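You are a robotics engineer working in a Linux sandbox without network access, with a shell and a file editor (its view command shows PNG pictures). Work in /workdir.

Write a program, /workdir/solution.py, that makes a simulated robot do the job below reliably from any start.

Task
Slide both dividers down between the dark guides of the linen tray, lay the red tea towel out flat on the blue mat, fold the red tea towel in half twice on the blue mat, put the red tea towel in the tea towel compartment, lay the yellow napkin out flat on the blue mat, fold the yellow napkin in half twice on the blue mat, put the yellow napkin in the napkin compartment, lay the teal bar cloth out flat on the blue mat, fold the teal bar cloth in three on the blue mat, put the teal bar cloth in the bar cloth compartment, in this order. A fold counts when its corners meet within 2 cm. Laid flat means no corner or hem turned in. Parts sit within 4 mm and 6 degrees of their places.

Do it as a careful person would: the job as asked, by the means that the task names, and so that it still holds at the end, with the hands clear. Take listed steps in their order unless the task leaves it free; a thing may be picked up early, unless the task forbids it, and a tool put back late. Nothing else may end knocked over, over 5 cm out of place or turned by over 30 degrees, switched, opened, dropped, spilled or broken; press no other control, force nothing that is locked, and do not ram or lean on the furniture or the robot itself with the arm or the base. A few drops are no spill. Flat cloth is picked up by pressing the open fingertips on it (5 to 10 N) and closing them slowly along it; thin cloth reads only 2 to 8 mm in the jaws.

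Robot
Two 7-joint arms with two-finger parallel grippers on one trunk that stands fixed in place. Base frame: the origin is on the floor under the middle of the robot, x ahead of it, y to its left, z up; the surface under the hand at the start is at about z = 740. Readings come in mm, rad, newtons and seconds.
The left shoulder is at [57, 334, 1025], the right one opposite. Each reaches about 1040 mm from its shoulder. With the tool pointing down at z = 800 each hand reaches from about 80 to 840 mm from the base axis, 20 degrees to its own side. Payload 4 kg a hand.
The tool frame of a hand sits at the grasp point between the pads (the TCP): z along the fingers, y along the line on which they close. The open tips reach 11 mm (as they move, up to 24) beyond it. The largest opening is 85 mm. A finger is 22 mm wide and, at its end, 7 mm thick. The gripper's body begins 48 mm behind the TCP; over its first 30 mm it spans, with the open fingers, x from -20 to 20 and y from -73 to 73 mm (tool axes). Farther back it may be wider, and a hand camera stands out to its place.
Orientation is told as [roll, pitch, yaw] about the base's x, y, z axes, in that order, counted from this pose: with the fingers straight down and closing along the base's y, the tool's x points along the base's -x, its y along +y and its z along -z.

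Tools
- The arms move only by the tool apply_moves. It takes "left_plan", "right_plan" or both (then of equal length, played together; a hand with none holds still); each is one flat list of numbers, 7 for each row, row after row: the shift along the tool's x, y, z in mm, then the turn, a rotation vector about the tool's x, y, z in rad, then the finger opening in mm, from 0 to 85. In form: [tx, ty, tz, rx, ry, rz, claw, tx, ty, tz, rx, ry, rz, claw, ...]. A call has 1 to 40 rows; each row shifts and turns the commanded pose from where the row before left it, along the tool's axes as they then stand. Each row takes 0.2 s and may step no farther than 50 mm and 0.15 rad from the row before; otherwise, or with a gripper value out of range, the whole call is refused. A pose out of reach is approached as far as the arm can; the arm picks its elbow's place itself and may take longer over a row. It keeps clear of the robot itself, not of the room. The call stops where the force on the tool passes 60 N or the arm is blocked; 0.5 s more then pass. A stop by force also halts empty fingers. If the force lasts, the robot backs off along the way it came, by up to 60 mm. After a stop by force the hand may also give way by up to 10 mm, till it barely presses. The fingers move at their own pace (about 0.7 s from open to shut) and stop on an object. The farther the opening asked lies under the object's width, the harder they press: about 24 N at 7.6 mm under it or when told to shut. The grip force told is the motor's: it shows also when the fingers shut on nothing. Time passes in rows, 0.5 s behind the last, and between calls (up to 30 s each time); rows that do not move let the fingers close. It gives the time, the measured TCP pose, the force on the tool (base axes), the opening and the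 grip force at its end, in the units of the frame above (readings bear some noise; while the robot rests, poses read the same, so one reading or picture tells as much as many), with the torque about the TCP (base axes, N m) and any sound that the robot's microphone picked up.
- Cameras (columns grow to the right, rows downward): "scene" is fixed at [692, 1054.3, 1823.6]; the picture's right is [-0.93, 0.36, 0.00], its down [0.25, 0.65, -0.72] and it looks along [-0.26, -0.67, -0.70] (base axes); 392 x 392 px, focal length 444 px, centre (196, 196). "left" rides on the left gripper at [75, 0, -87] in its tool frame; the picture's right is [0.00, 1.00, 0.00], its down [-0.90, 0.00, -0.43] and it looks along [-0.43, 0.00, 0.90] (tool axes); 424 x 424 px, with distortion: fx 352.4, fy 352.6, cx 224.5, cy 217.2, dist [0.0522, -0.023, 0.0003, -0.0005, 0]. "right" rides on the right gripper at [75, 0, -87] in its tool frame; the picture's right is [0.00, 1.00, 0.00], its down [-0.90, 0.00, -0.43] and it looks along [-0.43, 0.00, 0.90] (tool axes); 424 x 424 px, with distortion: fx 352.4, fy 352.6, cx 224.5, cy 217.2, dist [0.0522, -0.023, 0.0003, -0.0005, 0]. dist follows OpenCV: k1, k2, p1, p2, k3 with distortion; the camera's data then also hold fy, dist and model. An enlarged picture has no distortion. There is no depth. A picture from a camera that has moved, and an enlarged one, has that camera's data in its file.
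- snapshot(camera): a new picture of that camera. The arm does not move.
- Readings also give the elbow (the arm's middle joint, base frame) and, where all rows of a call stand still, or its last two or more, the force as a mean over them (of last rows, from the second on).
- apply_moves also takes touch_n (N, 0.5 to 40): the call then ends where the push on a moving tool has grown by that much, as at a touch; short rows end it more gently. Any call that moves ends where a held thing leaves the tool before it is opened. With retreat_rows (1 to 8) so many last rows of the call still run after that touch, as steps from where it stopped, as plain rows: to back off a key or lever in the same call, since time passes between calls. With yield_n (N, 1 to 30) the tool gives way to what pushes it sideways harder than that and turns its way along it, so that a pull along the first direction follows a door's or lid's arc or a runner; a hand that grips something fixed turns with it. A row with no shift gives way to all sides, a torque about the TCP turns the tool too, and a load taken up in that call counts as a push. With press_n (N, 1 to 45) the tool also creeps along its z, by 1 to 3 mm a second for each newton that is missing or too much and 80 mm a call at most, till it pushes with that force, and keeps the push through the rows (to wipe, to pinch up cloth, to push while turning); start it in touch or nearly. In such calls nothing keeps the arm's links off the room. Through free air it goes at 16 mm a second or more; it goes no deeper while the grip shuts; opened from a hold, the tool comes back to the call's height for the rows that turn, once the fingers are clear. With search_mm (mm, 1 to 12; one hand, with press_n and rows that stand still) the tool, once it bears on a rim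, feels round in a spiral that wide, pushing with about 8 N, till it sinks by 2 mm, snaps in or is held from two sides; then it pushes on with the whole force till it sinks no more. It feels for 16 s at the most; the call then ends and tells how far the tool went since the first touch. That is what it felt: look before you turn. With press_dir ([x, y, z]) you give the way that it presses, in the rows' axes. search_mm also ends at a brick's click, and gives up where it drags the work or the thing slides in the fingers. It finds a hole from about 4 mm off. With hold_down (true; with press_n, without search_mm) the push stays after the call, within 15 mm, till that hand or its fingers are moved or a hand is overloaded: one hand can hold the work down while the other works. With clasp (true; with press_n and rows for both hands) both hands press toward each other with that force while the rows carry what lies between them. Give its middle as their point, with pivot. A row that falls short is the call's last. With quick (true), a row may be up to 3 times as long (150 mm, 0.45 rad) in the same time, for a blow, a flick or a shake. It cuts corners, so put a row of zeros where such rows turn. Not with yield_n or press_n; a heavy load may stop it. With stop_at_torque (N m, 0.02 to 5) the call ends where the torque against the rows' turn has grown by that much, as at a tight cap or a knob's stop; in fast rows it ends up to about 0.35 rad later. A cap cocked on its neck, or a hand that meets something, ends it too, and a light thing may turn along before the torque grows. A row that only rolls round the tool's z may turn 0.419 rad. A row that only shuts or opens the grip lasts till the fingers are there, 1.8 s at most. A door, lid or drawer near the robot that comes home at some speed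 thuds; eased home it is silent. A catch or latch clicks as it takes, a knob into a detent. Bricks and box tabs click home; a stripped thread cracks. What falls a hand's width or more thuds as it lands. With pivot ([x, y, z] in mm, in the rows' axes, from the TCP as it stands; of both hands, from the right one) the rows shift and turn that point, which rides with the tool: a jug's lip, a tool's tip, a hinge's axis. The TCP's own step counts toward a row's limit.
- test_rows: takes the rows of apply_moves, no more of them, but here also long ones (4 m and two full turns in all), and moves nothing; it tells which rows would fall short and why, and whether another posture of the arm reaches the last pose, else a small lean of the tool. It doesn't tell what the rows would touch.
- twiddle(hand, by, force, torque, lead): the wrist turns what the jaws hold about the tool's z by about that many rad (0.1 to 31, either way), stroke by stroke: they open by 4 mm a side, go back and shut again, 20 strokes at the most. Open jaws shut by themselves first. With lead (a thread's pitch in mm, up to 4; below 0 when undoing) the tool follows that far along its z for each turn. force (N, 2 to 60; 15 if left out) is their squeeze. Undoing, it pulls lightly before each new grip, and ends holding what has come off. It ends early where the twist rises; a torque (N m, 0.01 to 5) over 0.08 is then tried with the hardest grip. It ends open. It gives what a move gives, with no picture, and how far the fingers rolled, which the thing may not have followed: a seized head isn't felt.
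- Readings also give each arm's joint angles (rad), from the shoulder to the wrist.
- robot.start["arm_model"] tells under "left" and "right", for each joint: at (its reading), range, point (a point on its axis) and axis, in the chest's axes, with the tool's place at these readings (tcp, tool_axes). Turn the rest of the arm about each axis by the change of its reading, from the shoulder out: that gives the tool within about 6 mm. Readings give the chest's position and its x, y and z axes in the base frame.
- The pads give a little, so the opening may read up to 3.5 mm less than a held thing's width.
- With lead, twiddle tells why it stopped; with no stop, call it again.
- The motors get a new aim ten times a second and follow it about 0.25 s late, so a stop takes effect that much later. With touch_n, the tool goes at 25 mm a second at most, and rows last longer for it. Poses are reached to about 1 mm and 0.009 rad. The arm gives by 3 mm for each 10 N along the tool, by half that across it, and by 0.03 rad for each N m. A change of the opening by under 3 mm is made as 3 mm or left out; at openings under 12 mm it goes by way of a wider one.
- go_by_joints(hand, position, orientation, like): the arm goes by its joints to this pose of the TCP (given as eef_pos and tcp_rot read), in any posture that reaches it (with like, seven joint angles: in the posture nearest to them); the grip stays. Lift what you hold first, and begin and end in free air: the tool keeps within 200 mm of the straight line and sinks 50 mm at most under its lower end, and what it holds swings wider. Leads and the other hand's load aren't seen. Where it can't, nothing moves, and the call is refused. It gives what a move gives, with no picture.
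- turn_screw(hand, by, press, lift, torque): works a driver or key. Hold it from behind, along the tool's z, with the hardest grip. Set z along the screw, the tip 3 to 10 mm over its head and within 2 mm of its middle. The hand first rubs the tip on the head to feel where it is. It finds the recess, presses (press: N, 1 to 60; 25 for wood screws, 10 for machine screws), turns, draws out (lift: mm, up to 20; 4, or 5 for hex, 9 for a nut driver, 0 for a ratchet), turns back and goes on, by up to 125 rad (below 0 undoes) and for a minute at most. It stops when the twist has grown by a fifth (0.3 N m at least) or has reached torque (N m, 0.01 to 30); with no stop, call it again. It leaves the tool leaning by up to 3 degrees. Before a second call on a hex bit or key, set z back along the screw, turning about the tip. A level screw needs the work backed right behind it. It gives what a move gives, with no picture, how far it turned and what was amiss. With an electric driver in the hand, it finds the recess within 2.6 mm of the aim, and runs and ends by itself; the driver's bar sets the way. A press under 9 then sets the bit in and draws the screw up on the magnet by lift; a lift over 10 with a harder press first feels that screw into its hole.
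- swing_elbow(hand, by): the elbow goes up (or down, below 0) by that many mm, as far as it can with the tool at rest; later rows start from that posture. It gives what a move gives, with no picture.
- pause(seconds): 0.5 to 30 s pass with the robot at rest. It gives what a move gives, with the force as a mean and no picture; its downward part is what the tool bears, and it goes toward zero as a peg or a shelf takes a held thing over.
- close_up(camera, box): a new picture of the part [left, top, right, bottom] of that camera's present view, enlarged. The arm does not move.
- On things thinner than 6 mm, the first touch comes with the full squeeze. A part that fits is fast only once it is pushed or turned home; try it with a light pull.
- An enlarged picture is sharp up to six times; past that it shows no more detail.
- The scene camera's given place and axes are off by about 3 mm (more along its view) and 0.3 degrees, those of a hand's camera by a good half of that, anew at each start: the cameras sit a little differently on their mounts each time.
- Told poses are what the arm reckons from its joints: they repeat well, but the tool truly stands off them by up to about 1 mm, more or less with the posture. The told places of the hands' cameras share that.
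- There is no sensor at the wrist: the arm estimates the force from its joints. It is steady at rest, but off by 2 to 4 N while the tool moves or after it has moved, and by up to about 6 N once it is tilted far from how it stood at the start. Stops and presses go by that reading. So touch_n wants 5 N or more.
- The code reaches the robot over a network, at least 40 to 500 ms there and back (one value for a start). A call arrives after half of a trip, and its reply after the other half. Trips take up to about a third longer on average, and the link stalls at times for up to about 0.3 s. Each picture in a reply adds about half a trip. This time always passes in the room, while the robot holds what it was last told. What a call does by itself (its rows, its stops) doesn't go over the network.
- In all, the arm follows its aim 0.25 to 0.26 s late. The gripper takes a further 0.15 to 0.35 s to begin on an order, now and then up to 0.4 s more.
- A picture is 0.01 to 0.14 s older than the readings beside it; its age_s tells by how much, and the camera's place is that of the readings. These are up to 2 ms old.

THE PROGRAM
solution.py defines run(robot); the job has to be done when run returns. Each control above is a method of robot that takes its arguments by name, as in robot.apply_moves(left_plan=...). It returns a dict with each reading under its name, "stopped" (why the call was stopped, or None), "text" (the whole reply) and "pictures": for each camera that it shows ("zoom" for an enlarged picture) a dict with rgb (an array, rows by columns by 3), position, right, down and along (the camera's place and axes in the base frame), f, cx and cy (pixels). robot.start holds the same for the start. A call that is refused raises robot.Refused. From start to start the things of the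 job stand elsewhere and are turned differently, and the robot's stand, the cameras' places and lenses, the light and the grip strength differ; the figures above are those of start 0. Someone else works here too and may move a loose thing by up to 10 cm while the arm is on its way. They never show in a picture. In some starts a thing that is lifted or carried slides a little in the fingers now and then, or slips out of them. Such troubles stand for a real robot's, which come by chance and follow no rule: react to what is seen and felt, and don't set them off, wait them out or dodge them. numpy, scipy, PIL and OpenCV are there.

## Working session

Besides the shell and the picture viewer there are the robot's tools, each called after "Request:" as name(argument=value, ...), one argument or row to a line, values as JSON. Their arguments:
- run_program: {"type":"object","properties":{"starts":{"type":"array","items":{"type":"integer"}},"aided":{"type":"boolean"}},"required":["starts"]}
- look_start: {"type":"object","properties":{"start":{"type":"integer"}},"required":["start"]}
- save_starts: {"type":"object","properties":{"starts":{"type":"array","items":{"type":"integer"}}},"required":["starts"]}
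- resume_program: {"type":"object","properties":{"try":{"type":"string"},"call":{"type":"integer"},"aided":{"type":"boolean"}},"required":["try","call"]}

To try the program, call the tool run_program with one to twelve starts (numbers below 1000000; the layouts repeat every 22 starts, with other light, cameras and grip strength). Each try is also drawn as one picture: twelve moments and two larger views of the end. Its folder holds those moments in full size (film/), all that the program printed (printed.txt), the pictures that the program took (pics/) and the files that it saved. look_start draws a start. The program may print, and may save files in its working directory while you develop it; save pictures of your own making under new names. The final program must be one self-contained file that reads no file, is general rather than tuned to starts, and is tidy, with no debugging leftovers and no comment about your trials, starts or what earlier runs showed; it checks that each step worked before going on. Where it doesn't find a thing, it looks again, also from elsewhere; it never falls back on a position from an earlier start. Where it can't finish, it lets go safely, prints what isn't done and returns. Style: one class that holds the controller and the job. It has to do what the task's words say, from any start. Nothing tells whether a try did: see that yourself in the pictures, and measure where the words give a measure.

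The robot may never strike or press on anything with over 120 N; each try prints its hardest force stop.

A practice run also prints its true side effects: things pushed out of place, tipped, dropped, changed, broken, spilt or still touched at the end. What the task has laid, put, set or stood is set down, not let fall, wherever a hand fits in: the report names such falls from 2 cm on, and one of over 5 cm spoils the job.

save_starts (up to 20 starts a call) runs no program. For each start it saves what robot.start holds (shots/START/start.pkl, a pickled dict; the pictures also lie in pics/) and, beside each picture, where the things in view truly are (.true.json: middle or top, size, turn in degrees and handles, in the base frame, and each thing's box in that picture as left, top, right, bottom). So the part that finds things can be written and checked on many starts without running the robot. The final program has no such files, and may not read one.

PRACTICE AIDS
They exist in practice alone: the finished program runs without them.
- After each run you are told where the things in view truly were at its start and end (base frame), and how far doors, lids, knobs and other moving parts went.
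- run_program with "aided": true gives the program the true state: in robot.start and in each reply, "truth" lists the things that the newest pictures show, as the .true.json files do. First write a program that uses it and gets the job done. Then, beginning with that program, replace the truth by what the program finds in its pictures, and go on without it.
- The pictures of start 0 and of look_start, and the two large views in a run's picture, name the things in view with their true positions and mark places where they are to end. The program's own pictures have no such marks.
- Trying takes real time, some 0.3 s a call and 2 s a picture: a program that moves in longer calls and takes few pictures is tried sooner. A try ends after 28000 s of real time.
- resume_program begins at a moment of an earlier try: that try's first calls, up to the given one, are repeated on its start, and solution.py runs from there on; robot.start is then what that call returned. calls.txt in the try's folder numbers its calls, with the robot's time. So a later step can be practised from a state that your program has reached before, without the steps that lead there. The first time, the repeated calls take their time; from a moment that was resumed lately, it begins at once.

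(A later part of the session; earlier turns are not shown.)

```bash
cd /workdir; ls; cat solution.py; cat dev/build.sh; wc -l dev/p*.py
```

```text
dev
pics
runs
shots
solution.py
start0
import sys; sys.path.insert(0, '/workdir/dev')
from dbg import *
def run(robot):
    n = start_number(); c = Debug(robot); flow_hooks(c, 620, peeks=('at tip', 'down', 'lift', 'pinned', 'in', 'end'))
    c.variant = dict(unpinch=n // 2 % 2)
    def go():
        c.set_up()
        for slot in SLOTS: c.fit_divider(slot)
        save_state(c)
        try:
            for k in range(2): c.do_cloth(['red', 'yellow'][(n + k) % 2])
        except TimeUp: c.log('RES time up')
    guarded(c, go)
#!/bin/bash
cd /workdir/dev && cat p[0-9]_*.py > job.py && python3 -c "import job"
  392 dev/p1_head.py
  280 dev/p2_core.py
  294 dev/p3_tray.py
  412 dev/p4_cloth.py
  185 dev/p5_fold.py
  104 dev/p6_flow.py
   13 dev/peeks.py
 1680 total
```

```bash
cd /workdir; cat dev/p1_head.py dev/p2_core.py
```

```text
"""Fit the dividers into the linen tray, then spread, fold and put away three cloths.

Lengths are in mm and angles in rad, in the base frame.  A pose is the vector
[x, y, z, yaw, lean_x, lean_y]: the place of the shut fingertips, the turn about the vertical
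(not wrapped, as the wrist cannot pass its stop) and the way in which the wrist leans over.
"""
import itertools

import cv2
import numpy as np
from scipy import ndimage, optimize
from scipy.spatial.transform import Rotation

HANDS = ("left", "right")
SIDE = {"left": 1, "right": -1}
OTHER = {"left": "right", "right": "left"}
SHOULDER = {"left": np.array([58., 334., 1025.]), "right": np.array([58., -334., 1025.])}
UPPER_ARM, FOREARM, HAND = 421.0, 314.0, 334.0
REACH = (270.0, 715.0)      # shoulder to wrist, with a margin
TIP = 24.5                  # shut fingertips beyond the TCP
CAMERA = np.array([75., 0., -87. - TIP])    # from the fingertips, along the tool's axes
DOWN = np.diag([-1., 1., -1.])
AHEAD, LEFTWARD = np.eye(2)
OUTWARD = 1.5 * np.pi       # yaw (times SIDE) with the camera on the hand's own side
# Balls that cover a hand: x, y, z from the fingertips along the tool's axes, and the radius.
HAND_BALLS = np.array([[0, 24, -10, 14], [0, -24, -10, 14], [0, 36, -50, 20], [0, -36, -50, 20], [0, 40, -85, 28],
                       [0, -40, -85, 28], [0, 0, -120, 55], [62, 0, -130, 35], [40, 20, -190, 38], [40, -20, -190, 38],
                       [0, 0, -190, 52], [0, 0, -255, 50], [0, 0, -HAND, 55]], float)
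# Places on the fingers, opened by 38 mm, that must pass a hanging corner freely.
JAWS = np.array([(x, way * y, z) for way in (1, -1) for x in (-11, 3) for y, z in ((19, 0), (26, 0), (19, -18), (19, -36), (36, -50))], float)
ARM_RADII = np.r_[HAND_BALLS[:, 3], [55.] * 4]

MAT_SIZE = np.array([360., 480.])
MAT_TINT = np.array([-0.27, 0.245])
TRAY = np.array([493., 296., 48.])
INSIDE = np.array([477., 280.])
DIVIDER = np.array([277., 6., 40.])
SLOTS = (60.5, -120.5)      # along the tray, from its middle
CLOTHS = {
    "red": dict(name="red tea towel", size=(412., 273.), thickness=2., leaves=4, compartment=(63.5, 238.5)),
    "yellow": dict(name="yellow napkin", size=(275., 275.), thickness=2., leaves=4, compartment=(-117.5, 57.5)),
    "teal": dict(name="teal bar cloth", size=(247., 247.), thickness=5., leaves=3, compartment=(-238.5, -123.5)),
}


class Stuck(Exception):
    """A step could not be done."""


# ---------------------------------------------------------------------- geometry

def unit(v):
    v = np.asarray(v, float)
    return v / max(np.linalg.norm(v), 1e-9)


def cross(a, b):
    return a[..., 0] * b[..., 1] - a[..., 1] * b[..., 0]


def normal(v):
    return np.array([-v[1], v[0]])


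def heading(angle):
    return np.array([np.cos(angle), np.sin(angle)])


def bearing(v):
    return np.arctan2(v[1], v[0])


def wrapped(angle, period=2 * np.pi):
    return (angle + period / 2) % period - period / 2


def depth_in(polygon, point):
    """How far a point lies inside a polygon; below zero outside it."""
    return cv2.pointPolygonTest(polygon.astype(np.float32), tuple(map(float, point)), True)


def pose_at(xy, z, yaw, lean=(0., 0.)):
    return np.array([xy[0], xy[1], z, yaw, lean[0], lean[1]], float)


def spun(vectors, angle):
    """Vectors turned about the vertical."""
    return Rotation.from_rotvec([0, 0, angle]).apply(vectors)


def tilted(pose, angle):
    """A pose turned about the y axis through its fingertips, with its top forward."""
    turn = Rotation.from_rotvec([0, angle, 0]) * Rotation.from_rotvec([-pose[5], pose[4], 0])
    up, (_, _, z, w) = turn.apply([0, 0, 1]), turn.as_quat()
    return pose_at(pose, pose[2], pose[3] + 2 * np.arctan(z / w), unit(up[:2]) * np.arccos(min(up[2], 1)))


def at_height(pose, z):
    return pose_at(pose, z, pose[3], pose[4:])


def shifted(pose, by):
    return pose + np.r_[by, np.zeros(6 - len(by))]


def axes_of(pose):
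    c, s = np.cos(pose[3]), np.sin(pose[3])
    return cv2.Rodrigues(np.array([-pose[5], pose[4], 0.]))[0] @ np.array([[-c, -s, 0], [-s, c, 0], [0, 0, -1.]])


def wrist_of(hand, pose):
    """The wrist's place as seen from the shoulder."""
    return pose[:3] - HAND * axes_of(pose)[:, 2] - SHOULDER[hand]


def wrist_room(hand, pose):
    """How far the hand may still turn before the last joint meets its stop."""
    turn = SIDE[hand] * (pose[3] - bearing(wrist_of(hand, pose)))
    return min(turn, 2 * np.pi - turn)


def yaws_across(hand, xy, across):
    """The yaws at which a hand's fingers close along a direction, the one with most room first."""
    middle = bearing(np.asarray(xy) - SHOULDER[hand][:2]) + SIDE[hand] * np.pi
    best = middle + wrapped(bearing(across) - np.pi / 2 - middle, np.pi)
    return best, best - np.copysign(np.pi, best - middle)


def arm_of(hand, pose):
    """The middles of the balls that cover an arm, and by how many mm the pose overtaxes it."""
    axes = axes_of(pose)
    balls = pose[:3] + HAND_BALLS[:, :3] @ axes.T
    span = np.linalg.norm(balls[-1] - SHOULDER[hand])
    toward = (balls[-1] - SHOULDER[hand]) / span
    along = min((span ** 2 + UPPER_ARM ** 2 - FOREARM ** 2) / (2 * span), UPPER_ARM)
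    elbow = SHOULDER[hand] + along * toward + np.sqrt(UPPER_ARM ** 2 - along ** 2) * unit([0, 0, 1] - toward[2] * toward)
    bend = np.arccos(np.clip(unit(balls[-1] - elbow) @ axes[:, 2], -1, 1))
    forearm = balls[-1] + np.outer([0.25, 0.5, 0.75, 1], elbow - balls[-1])
    return np.vstack([balls, forearm]), [REACH[0] - span, span - REACH[1], 200 * (bend - 1.92)]


def gap_between(first, second):
    return (np.linalg.norm(first[:, None] - second, axis=2) - ARM_RADII[:, None] - ARM_RADII).min()


def faults(poses, gap=12.0):
    """By how many mm poses are out of reach, or bring the two arms too close together."""
    arms = [arm_of(hand, pose) for hand, pose in poses.items()]
    excess = [value for _, strains in arms for value in strains]
    if len(arms) == 2:
        excess.append(gap - gap_between(arms[0][0], arms[1][0]))
    return np.maximum(excess, 0)


def tip_rise(opening):
    """How far the fingertips draw back as they open."""
    return 57 * (1 - np.sqrt(1 - (opening / 114 - 0.1) ** 2))


def eased(poses, rocking=1.0):
    """The poses, leaning as little as frees them of faults, and the cost of it (inf if nothing does).

    `rocking` weighs a lean that lifts one fingertip above the other."""
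    def leaning(x):
        return {hand: pose + np.r_[0, 0, 0, 0, a * heading(pose[3]) + b / rocking * normal(heading(pose[3]))]
                for (hand, pose), (a, b) in zip(poses.items(), x.reshape(-1, 2))}

    x = np.zeros(2 * len(poses))
    if faults(poses).max() > 0:
        x = optimize.least_squares(lambda x: np.r_[x, faults(leaning(x)) / 2], x, max_nfev=25, xtol=1e-3, ftol=1e-3).x
    leant = leaning(x)
    room = min(wrist_room(hand, pose) for hand, pose in leant.items())
    if faults(leant).max() > 4 or room < 0.05 or np.abs(x).max() > (0.42 if rocking > 10 else 0.9):
        return leant, np.inf
    return leant, x @ x + max(0, 0.4 - room)


def eased_way(stations):
    """Ease each (poses, rocking) of a way; gives the poses and the summed cost."""
    way, total = [], 0.0
    for poses, rocking in stations:
        poses, cost = eased(poses, rocking)
        way.append(poses)
        total += cost * (4 if rocking > 10 else 1)
        if total == np.inf:
            break
    return way, total


def best_way(drafts, tries=4):
    """Of drafts (stations, price), the eased way that costs least, and its cost."""
    rough = [price + sum(faults(poses).sum() for poses, _ in stations[::2] + stations[-1:]) / 400 for stations, price in drafts]
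    best = None, np.inf
    for index in np.argsort(rough):
        stations, price = drafts[index]
        if tries and price < best[1] - 0.05 and min(wrist_room(h, p) for poses, _ in stations for h, p in poses.items()) > 0:
            way, cost = eased_way(stations)
            best = min(best, (way, cost + price), key=lambda option: option[1])
            tries -= 1
    return best


# ---------------------------------------------------------------------- pictures

def project(pic, points):
    """Pixels of points in the base frame."""
    d = np.asarray(points, float) - pic["position"]
    depth = np.maximum(d @ pic["along"], 1.0)
    x, y = d @ pic["right"] / depth, d @ pic["down"] / depth
    if "dist" in pic:
        k1, k2, p1, p2, k3 = pic["dist"]
        r2 = np.minimum(x * x + y * y, 1.5)
        gain = 1 + r2 * (k1 + r2 * (k2 + r2 * k3))
        x, y = x * gain + 2 * p1 * x * y + p2 * (r2 + 2 * x * x), y * gain + p1 * (r2 + 2 * y * y) + 2 * p2 * x * y
    return np.stack([pic["cx"] + pic["f"] * x, pic["cy"] + pic.get("fy", pic["f"]) * y], -1)


def sample(pic, xy, z):
    """Tint and brightness at a 2-D array of places on a level, and where these are in view."""
    pixels = project(pic, np.dstack([xy, np.broadcast_to(z, xy.shape[:2])])).astype(np.float32) - 0.5
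    seen = cv2.remap(pic["clear"], pixels, None, cv2.INTER_NEAREST) > 0
    return cv2.remap(pic["tint"], pixels, None, cv2.INTER_LINEAR), seen


def grid(middle, half, step=1.0):
    spans = [m + np.arange(-h, h, step) for m, h in zip(middle, np.broadcast_to(half, 2))]
    return np.dstack(np.meshgrid(*spans, indexing="ij"))


def tint_of(rgb):
    """Log red/green and log blue/green, counted from the table's grey, and log brightness."""
    level = np.log(cv2.GaussianBlur(rgb.astype(np.float32), (0, 0), 0.7) + 4)
    tint = level[..., [0, 2]] - level[..., 1:2]
    lit = tint[level[..., 1] > np.log(35)]
    grey = np.array([0.07, -0.06])
    for spread in (0.13, 0.06, 0.04):
        near = np.concatenate([t[np.abs(t - grey).max(1) < spread] for t in (lit, lit - MAT_TINT)])
        if len(near) > 500:
            grey = np.median(near, 0)
    return np.dstack([tint - grey, level[..., 1]]).astype(np.float32)


def colour_masks(tint, colour):
    """Where a colour may be, and where it surely is."""
    red, blue = tint[..., 0], tint[..., 1]
    if colour == "blue":
        near = np.abs(tint[..., :2] - MAT_TINT).max(-1)
        return near < 0.12, near < 0.05
    if colour == "bamboo":
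        maybe = (blue < -0.22) & (red < -0.85 * blue) & (red > -0.33 * blue)
        return maybe, maybe & (blue > -0.7)
    if colour == "teal":
        return (red < -0.2) & (blue < 0.02 - 0.25 * red) & (blue > -0.2), (red < -0.45) & (np.abs(blue) < 0.15)
    if colour == "yellow":
        return (blue < -0.2) & (red > 0.02) & (red < -0.75 * blue), (blue < -0.8) & (red < -0.4 * blue) & (red > 0)
    maybe = (blue > -0.16 - 0.15 * red) & (blue < -0.045 + 0.35 * np.maximum(red - 0.03, 0)) & (red > -0.02)
    return maybe, (red > 0.6) & (blue > -0.25)


def distance_to(mask):
    return cv2.distanceTransform((~mask).astype(np.uint8), cv2.DIST_L2, 5)


def main_part(mask, votes):
    """The joined part of a mask that holds most of the votes, with its holes filled."""
    labels, count = ndimage.label(mask)
    return ndimage.binary_fill_holes(labels == 1 + np.bincount(labels[votes], minlength=count + 2)[1:].argmax())


def patch_of(pic, colour, places, z):
    """The main patch of a colour on a grid of places (None without one), and the grid's seen part."""
    tint, seen = sample(pic, places, z)
    maybe, sure = colour_masks(tint, colour)
    step = np.linalg.norm(places[1, 0] - places[0, 0])
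    kernel = np.ones((3, 3), np.uint8)
    sure &= seen
    maybe &= seen & (distance_to(sure) * step < 24)
    maybe = cv2.morphologyEx(cv2.morphologyEx(maybe.astype(np.uint8), cv2.MORPH_OPEN, kernel), cv2.MORPH_CLOSE, kernel)
    patch = main_part(maybe, sure)
    return (patch if (patch & sure).sum() * step ** 2 > 300 else None), seen


def outline_of(mask, places):
    """A patch's outline, anticlockwise, at steps of 1 mm."""
    contour = max(cv2.findContours(mask.astype(np.uint8), cv2.RETR_EXTERNAL, cv2.CHAIN_APPROX_NONE)[0], key=len)[:, 0]
    points = ndimage.gaussian_filter1d(places[contour[:, 1], contour[:, 0]], 1.0, axis=0, mode="wrap")
    if cross(points, np.roll(points, -1, 0)).sum() < 0:
        points = points[::-1]
    points = np.vstack([points, points[:1]])
    run = np.r_[0, np.cumsum(np.linalg.norm(np.diff(points, axis=0), axis=1))]
    steps = np.arange(0, run[-1], 1.0)
    return np.c_[np.interp(steps, run, points[:, 0]), np.interp(steps, run, points[:, 1])]


def lifted(pic, xy, z, height):
    """The place at another height on the line of sight to a place."""
    eye = pic["position"]
    return eye[:2] + (xy - eye[:2]) * (eye[2] - height) / (eye[2] - z)


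def quad_of(outline):
    """The four corners, anticlockwise, of the straight-sided figure that fits an outline, and the worst misfit."""
    quad = cv2.boxPoints(cv2.minAreaRect(outline.astype(np.float32))).astype(float)
    if cross(quad[1] - quad[0], quad[2] - quad[1]) < 0:
        quad = quad[::-1]
    for _ in range(2):
        sides = np.roll(quad, -1, 0) - quad
        off = np.array([cross(unit(side), outline - start) for start, side in zip(quad, sides)])
        lines = []
        for k in range(4):
            points = outline[np.abs(off).argmin(0) == k]
            if len(points) < 10:
                return quad, np.inf
            lines.append(cv2.fitLine(points.astype(np.float32), cv2.DIST_L1, 0, 0.01, 0.01).ravel().astype(float))
        quad = np.array([a[2:] + a[:2] * cross(b[2:] - a[2:], b[:2]) / cross(a[:2], b[:2])
                         for a, b in zip(np.roll(lines, 1, 0), lines)])
    return quad, np.abs(off).min(0).max()


def meeting_point(eyes, sights):
    """The place nearest to lines of sight, and by how much the worst of them misses it."""
    across = [np.eye(3) - np.outer(unit(sight), unit(sight)) for sight in sights]
    point = np.linalg.solve(np.sum(across, 0), np.sum([a @ eye for a, eye in zip(across, eyes)], 0))
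    return point, max(np.linalg.norm(a @ (point - eye)) for a, eye in zip(across, eyes))


def hems_at(tip, eyes, sights):
    """The directions of a hanging corner's two hems that best fit its edges in the views, and the misfit."""
    turns = np.array(list(itertools.product(np.arange(0, np.pi, 0.08), np.arange(-0.7, 0.71, 0.14), np.arange(-0.7, 0.71, 0.1))))
    hems = Rotation.from_euler("ZXY", turns).as_matrix() @ np.array([[1, -1], [0, 0], [1, 1]]) / np.sqrt(2)
    misfit = 0.05 * (turns[:, 1:] ** 2).sum(1)
    for eye, sight in zip(eyes, sights):
        right = unit(np.cross(tip - eye, [0, 0, 1]))
        up = np.cross(right, unit(tip - eye))
        edges = np.array([unit(edge) - unit(sight[0]) for edge in sight[1:]])
        misfit += ((np.sort(np.arctan2(right @ hems, up @ hems)) - np.sort(np.arctan2(edges @ right, edges @ up))) ** 2).sum(1)
    return hems[misfit.argmin()].T, misfit.min()


# A box is the vector [x, y, z, yaw, pitch, roll].  A view is a camera's place, a level, and the
# points on that level behind the outline of what the camera sees of bamboo.

def box_axes(box):
    return Rotation.from_euler("ZYX", box[3:]).as_matrix()
< truncated lines 345-402 >
...own = None
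        self.obstacles = []
        self.variant = {}
        self.random = np.random.default_rng(0)

    # ------------------------------------------------------------------ moving

    def pose(self, hand):
        axes = Rotation.from_euler("xyz", self.reading[hand + "_tcp_rot"]).as_matrix() @ DOWN
        up = -axes[:, 2]
        pose = pose_at(self.reading[hand + "_eef_pos"], 0, 0, unit(up[:2]) * np.arctan2(np.hypot(*up[:2]), up[2]))
        pose[:3] = self.reading[hand + "_eef_pos"] - TIP * up
        closing = DOWN @ axes_of(pose).T @ axes[:, 1]
        by_joint = bearing(wrist_of(hand, pose)) + SIDE[hand] * (np.pi - self.reading[hand + "_joint angles"][6])
        pose[3] = by_joint + wrapped(bearing(closing) - np.pi / 2 - by_joint)
        return pose

    def poses(self, hands=HANDS):
        return {hand: self.pose(hand) for hand in hands}

    def force(self, hand):
        return np.array(self.reading.get(hand + "_mean force", self.reading[hand + "_force"]))

    def width(self, hand):
        return self.reading[hand + "_gripper_width"]

    def play(self, path, grips=None, **options):
        """Play a list of poses for one or both hands, one row each.  True if it was played to its end."""
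        for first in range(0, len(path), 40):
            plans = {}
            for hand in path[0]:
                rows, last = [], self.pose(hand)
                for number, poses in enumerate(path[first:first + 40], first):
                    axes, then = axes_of(last), axes_of(poses[hand])
                    shift = poses[hand][:3] - TIP * then[:, 2] - last[:3] + TIP * axes[:, 2]
                    if grips is not None:
                        self.grip[hand] = np.broadcast_to(grips, len(path))[number]
                    rows += [*axes.T @ shift, *Rotation.from_matrix(axes.T @ then).as_rotvec(), self.grip[hand]]
                    last = poses[hand]
                plans[hand + "_plan"] = [float(value) for value in rows]
            self.reading = self.robot.apply_moves(**plans, **options)
            if self.reading["stopped"] or "out of reach" in self.reading["text"]:
                return False
        return True

    def path_through(self, stations, step=44.0):
        """Evenly paced rows from where the hands are, straight from station to station."""
        path = [self.poses(stations[0])]
        for station in stations:
            last = path[-1]
            count = 1
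            for hand, pose in station.items():
                change, twist = pose - last[hand], 1 + 0.17 * max(pose[4:] @ pose[4:], last[hand][4:] @ last[hand][4:])
                count = max(count, int(np.ceil(max(np.linalg.norm(change[:3]) / step, twist * np.linalg.norm(change[3:]) / 0.135))))
            path += [{hand: last[hand] + (station[hand] - last[hand]) * (k + 1) / count for hand in station} for k in range(count)]
        return path[1:]

    def move(self, *stations, grip=None, step=44.0, **options):
        return self.play(self.path_through(stations, step), grip, **options)

    def nudge(self, hands, by, **options):
        return self.move({hand: shifted(self.pose(hand), by) for hand in hands}, **options)

    def set_fingers(self, hands, *openings, **options):
        self.play([self.poses(hands)] * len(openings), openings, **options)

    def rest_pose(self, hand):
        return pose_at((400, SIDE[hand] * 400 + SIDE[hand] * max(0, SIDE[hand] * self.mat[1])), self.level + 300, SIDE[hand] * OUTWARD)

    def route(self, goals):
        """Rows to the goals, clear of the table's things and of each other; a hand with no goal makes way."""
        safe = self.level + 95
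        now = self.poses()
        rest = {hand: self.rest_pose(hand) for hand in HANDS}
        raised = {hand: at_height(pose, max(pose[2], safe)) for hand, pose in now.items()}

        def parted(poses):
            apart = 30 * unit(poses["left"][:2] - poses["right"][:2]) + [0, 110]
            return {hand: shifted(pose, SIDE[hand] * apart) for hand, pose in poses.items()}

        options = []
        for end in [dict(raised, **goals), dict(rest, **goals)] if len(goals) == 1 else [goals]:
            over = {hand: at_height(pose, max(pose[2], safe)) for hand, pose in end.items()}
            for detour in ([], [parted(raised)], [parted(over)], [parted(raised), parted(over)], [parted(raised), rest, parted(over)]):
                stations = [raised] + detour + [over, end]
                kept = [s for s, last in zip(stations, [now] + stations) if max(np.abs(s[h] - last[h]).max() for h in HANDS) > 0.01]
                path = self.path_through(kept or [now])
                excess = np.array([faults(poses, 45) for poses in path])
                risk = (excess[:, -1] ** 2).sum() / 150 + np.maximum(excess[:, :-1] - 15, 0).sum() / 30
                options.append((risk + len(path), path))
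                if risk < 1:
                    break
        return min(options, key=lambda option: option[0])[1]

    def travel(self, goals, grip=None):
        """Take the hands to their goals, by way of their rest poses if need be.  True once they are there."""
        if grip is not None:
            self.grip.update(dict.fromkeys(goals, grip))
        for again in (False, True):
            if again:
                self.nudge(HANDS, [0, 0, 20])
                for hand in HANDS:
                    self.move({hand: shifted(self.pose(hand), [0, SIDE[hand] * 120])})
                self.move({hand: self.rest_pose(hand) for hand in HANDS})
            path = self.route(goals)
            if not self.play(path) and not self.reading["stopped"]:
                self.move(path[-1])
            if all(np.linalg.norm(self.pose(hand)[:3] - goal[:3]) < 5 for hand, goal in goals.items()):
                return True
        return False

    def take_posture(self, hand):
        """Bring an arm to its own side, elbow up, with the wrist well clear of its stops."""
        pose = self.rest_pose(hand)
        self.reading = self.robot.go_by_joints(hand=hand, position=(pose[:3] + [0, 0, TIP]).tolist(),
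                                               orientation=[0., 0., wrapped(pose[3])], like=[-0.2, 0.2, 0., 1.55, 0., 1.4, -1.57])

    # ------------------------------------------------------------------ seeing

    def develop(self, pic, camera):
        """A picture with its tints, its part that no finger hides, and its camera's true place."""
        pic = dict(pic, camera=camera, tint=tint_of(pic["rgb"]), clear=np.ones(pic["rgb"].shape[:2], np.uint8))
        pic["clear"][[0, -1]] = pic["clear"][:, [0, -1]] = 0
        if camera in HANDS:
            pose = self.pose(camera)
            for way in (1, -1):
                pad = self.width(camera) / 2 - 2
                finger = [(x, way * y, z) for x in (-14, 14) for y, z in ((pad, 0), (pad + 16, 0), (pad, -45), (pad + 45, -50))]
                pixels = project(pic, pose[:3] + np.array(finger) @ axes_of(pose).T)
                cv2.fillConvexPoly(pic["clear"], cv2.convexHull(np.round(pixels).astype(np.int32)), 0)
            pic = self.remounted(pic, self.mount[camera])
        return pic

    @staticmethod
    def remounted(pic, error):
        axes = np.array([pic["right"], pic["down"], pic["along"]]).T
        right, down, along = (axes @ Rotation.from_rotvec(error[3:] / 1000).as_matrix()).T
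        return dict(pic, position=pic["position"] + axes @ error[:3], right=right, down=down, along=along)

    def picture(self, camera):
        return self.develop(self.robot.snapshot(camera=camera)["pictures"][camera], camera)

    def view_poses(self, hands, middle, apart=130.0, height=330.0):
        """Poses high over a place, from which each camera looks in from its hand's own side."""
        return eased({hand: pose_at(middle + [0, SIDE[hand] * apart], self.level + height, SIDE[hand] * OUTWARD) for hand in hands})[0]

    def mat_rim(self, pic, reach):
        """Points of the mat's rim in a picture, as lines of sight in the camera's axes, and their sides."""
        sights, sides = [], []
        across = np.arange(-reach, reach + 0.1, 0.25)
        for side in range(4):
            out = heading(self.mat_turn + side * np.pi / 2)
            depth, length = MAT_SIZE[side % 2] / 2, MAT_SIZE[1 - side % 2] / 2
            feet = self.mat + depth * out + np.arange(10 - length, length - 9, 8)[:, None] * normal(out)
            tint, seen = sample(pic, feet[:, None] + across[:, None] * out, self.level)
            blue = tint[..., :2] @ MAT_TINT / (MAT_TINT @ MAT_TINT)
            odd = np.abs(cross(tint[..., :2], unit(MAT_TINT))).max(1)
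            inner, outer = blue[:, :8].mean(1), blue[:, -8:].mean(1)
            good = seen.all(1) & (np.abs(inner - 1) < 0.2) & (np.abs(outer) < 0.2) & (odd < 0.08)
            share = (blue > (inner * 0.55 + outer * 0.45)[:, None]).mean(1)
            rim = feet[good] + (2 * share[good, None] - 1) * reach * out
            rays = np.c_[rim, np.full(len(rim), self.level)] - pic["position"]
            sights.append(rays @ np.array([pic["right"], pic["down"], pic["along"]]).T)
            sides += [side] * len(rim)
        return np.vstack(sights), np.array(sides, int)

    def fit_mat(self, pics):
        """Fit the mat's place, and how each hand's camera sits on its mount, to the mat's rim."""
        for reach in (14, 5):
            rims = [self.mat_rim(self.remounted(pic, self.mount[pic["camera"]]), reach) for pic in pics]

            def misfit(x):
                errors = [x[3:4] / 3, x[4:] / np.tile([0.5] * 3 + [0.8] * 3, 2)]
                for pic, (sights, sides) in zip(pics, rims):
                    cam = self.remounted(pic, x[4:].reshape(2, 6)[HANDS.index(pic["camera"])])
                    rays = sights @ np.array([cam["right"], cam["down"], cam["along"]])
                    out = heading(x[2] / 1000 + sides * np.pi / 2).T
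                    from_outside = out @ (cam["position"][:2] - x[:2]) > MAT_SIZE[sides % 2] / 2
                    drop = self.level - 2 * from_outside - cam["position"][2]
                    points = cam["position"][:2] + rays[:, :2] * (drop / rays[:, 2])[:, None]
                    blur = x[3] * drop / 400
                    errors.append((((points - x[:2]) * out).sum(1) - MAT_SIZE[sides % 2] / 2 - blur) / 1.5)
                return np.concatenate(errors)

            if len(set(np.concatenate([sides for _, sides in rims]))) < 3:
                return False
            guess = np.r_[self.mat, self.mat_turn * 1000, 0, self.mount["left"], self.mount["right"]]
            x = optimize.least_squares(misfit, guess, loss="soft_l1").x
            self.mat, self.mat_turn = x[:2], x[2] / 1000
            self.mount = dict(zip(HANDS, x[4:].reshape(2, 6)))
        return True

    def feel_level(self):
        """Learn the mat's height by setting both hands' fingertips on it."""
        poses = {hand: pose_at(self.mat + [0, SIDE[hand] * 90], self.level + 25, SIDE[hand] * OUTWARD) for hand in HANDS}
        self.travel(poses, 20)
        self.set_fingers(HANDS, *[20] * 14, press_n=8)
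        pressed = [self.pose(hand)[2] for hand in HANDS if self.force(hand)[2] > 5]
        if pressed:
            self.level = min(pressed) + 0.5

    def find_mat(self):
        """Find the mat, and use its rim to learn how the hands' cameras really sit."""
        places = grid((500, 0), (400, 800), 2.0)
        pics = [self.picture(camera) for camera in ("scene",) + HANDS]
        for _ in range(4):
            patches = [patch_of(pic, "blue", places, self.level)[0] for pic in pics]
            blue = np.any([np.zeros(places.shape[:2], bool)] + [p for p in patches if p is not None], 0)
            if blue.any():
                middle, size, turn = cv2.minAreaRect(places[blue].astype(np.float32))
                self.mat, self.mat_turn = np.array(middle), wrapped(np.radians(turn), np.pi / 2)
                if np.abs(np.sort(size) - MAT_SIZE).max() < 25:
                    break
            self.travel(self.view_poses(HANDS, self.mat))
            pics = [self.picture(hand) for hand in HANDS]
        else:
            raise Stuck("the blue mat is not to be seen")
        self.feel_level()
        pics = []
        for x, y, height, yaw in ((130, 215, 105, 1.5), (40, 130, 285, 1.0), (-110, 225, 105, 0.5), (-40, 170, 285, 1.5)):
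            poses = {hand: pose_at(self.mat + [x, SIDE[hand] * y], self.level + height, SIDE[hand] * yaw * np.pi) for hand in HANDS}
            self.travel(eased(poses)[0], 85)
            pics += [self.picture(hand) for hand in HANDS]
        if not self.fit_mat(pics):
            raise Stuck("the rim of the blue mat is not to be seen")

    def on_mat(self, points, margin=0.0):
        along = heading(self.mat_turn)
        return (np.abs((points - self.mat) @ np.c_[along, normal(along)]) < MAT_SIZE / 2 + margin).all(-1)

    def shape_in(self, pics, colour, middle):
        """A cloth's outline where all the pictures agree on it, or None."""
        places = grid(middle, 300)
        views = [(pic, *patch_of(pic, colour, places, self.level + 2)) for pic in pics]
        views = [view for view in views if view[1] is not None]
        if not views:
            return None
        seen = np.any([seen for _, _, seen in views], 0)
        mask = seen & np.all([patch | ~ndimage.binary_erosion(seen, iterations=3) for _, patch, seen in views], 0)
        mask &= np.any([patch for _, patch, _ in views], 0)
        if mask.sum() < 1000:
            return None
        mask = main_part(mask, mask)
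        seen[[0, -1]] = seen[:, [0, -1]] = False
        return dict(outline=outline_of(mask, places), area=mask.sum(), middle=places[mask].mean(0),
                    whole=not (mask & ndimage.binary_dilation(~seen, iterations=4)).any())

    def sightings(self, spotted):
        """Rough places of a thing: by the scene camera, then by looking the table over."""
        places = grid((560, self.mat[1]), (360, 680), 3.0)
        for spot in [None] + list(itertools.product((620, 380), (-60, 330, -400, 120, 560))):
            camera = "scene" if spot is None else HANDS[int(self.mat[1] + spot[1] < 0)]
            if spot is not None:
                self.travel(self.view_poses([camera], np.array([spot[0], self.mat[1] + spot[1]]), 40), 85)
            mask = spotted(self.picture(camera), places)
            if mask is not None:
                yield places[mask].mean(0)

    def look_at_mat(self, colour):
        """The shape of a cloth that lies on the mat, from both hands' cameras; None if it is not there."""
        middle = self.mat
        for _ in range(2):
            self.travel(self.view_poses(HANDS, middle), 85)
            shape = self.shape_in([self.picture(hand) for hand in HANDS], colour, middle)
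            if shape is None or not self.on_mat(shape["middle"]):
                return None
            if shape["whole"]:
                break
            middle = shape["middle"]
        return shape
```

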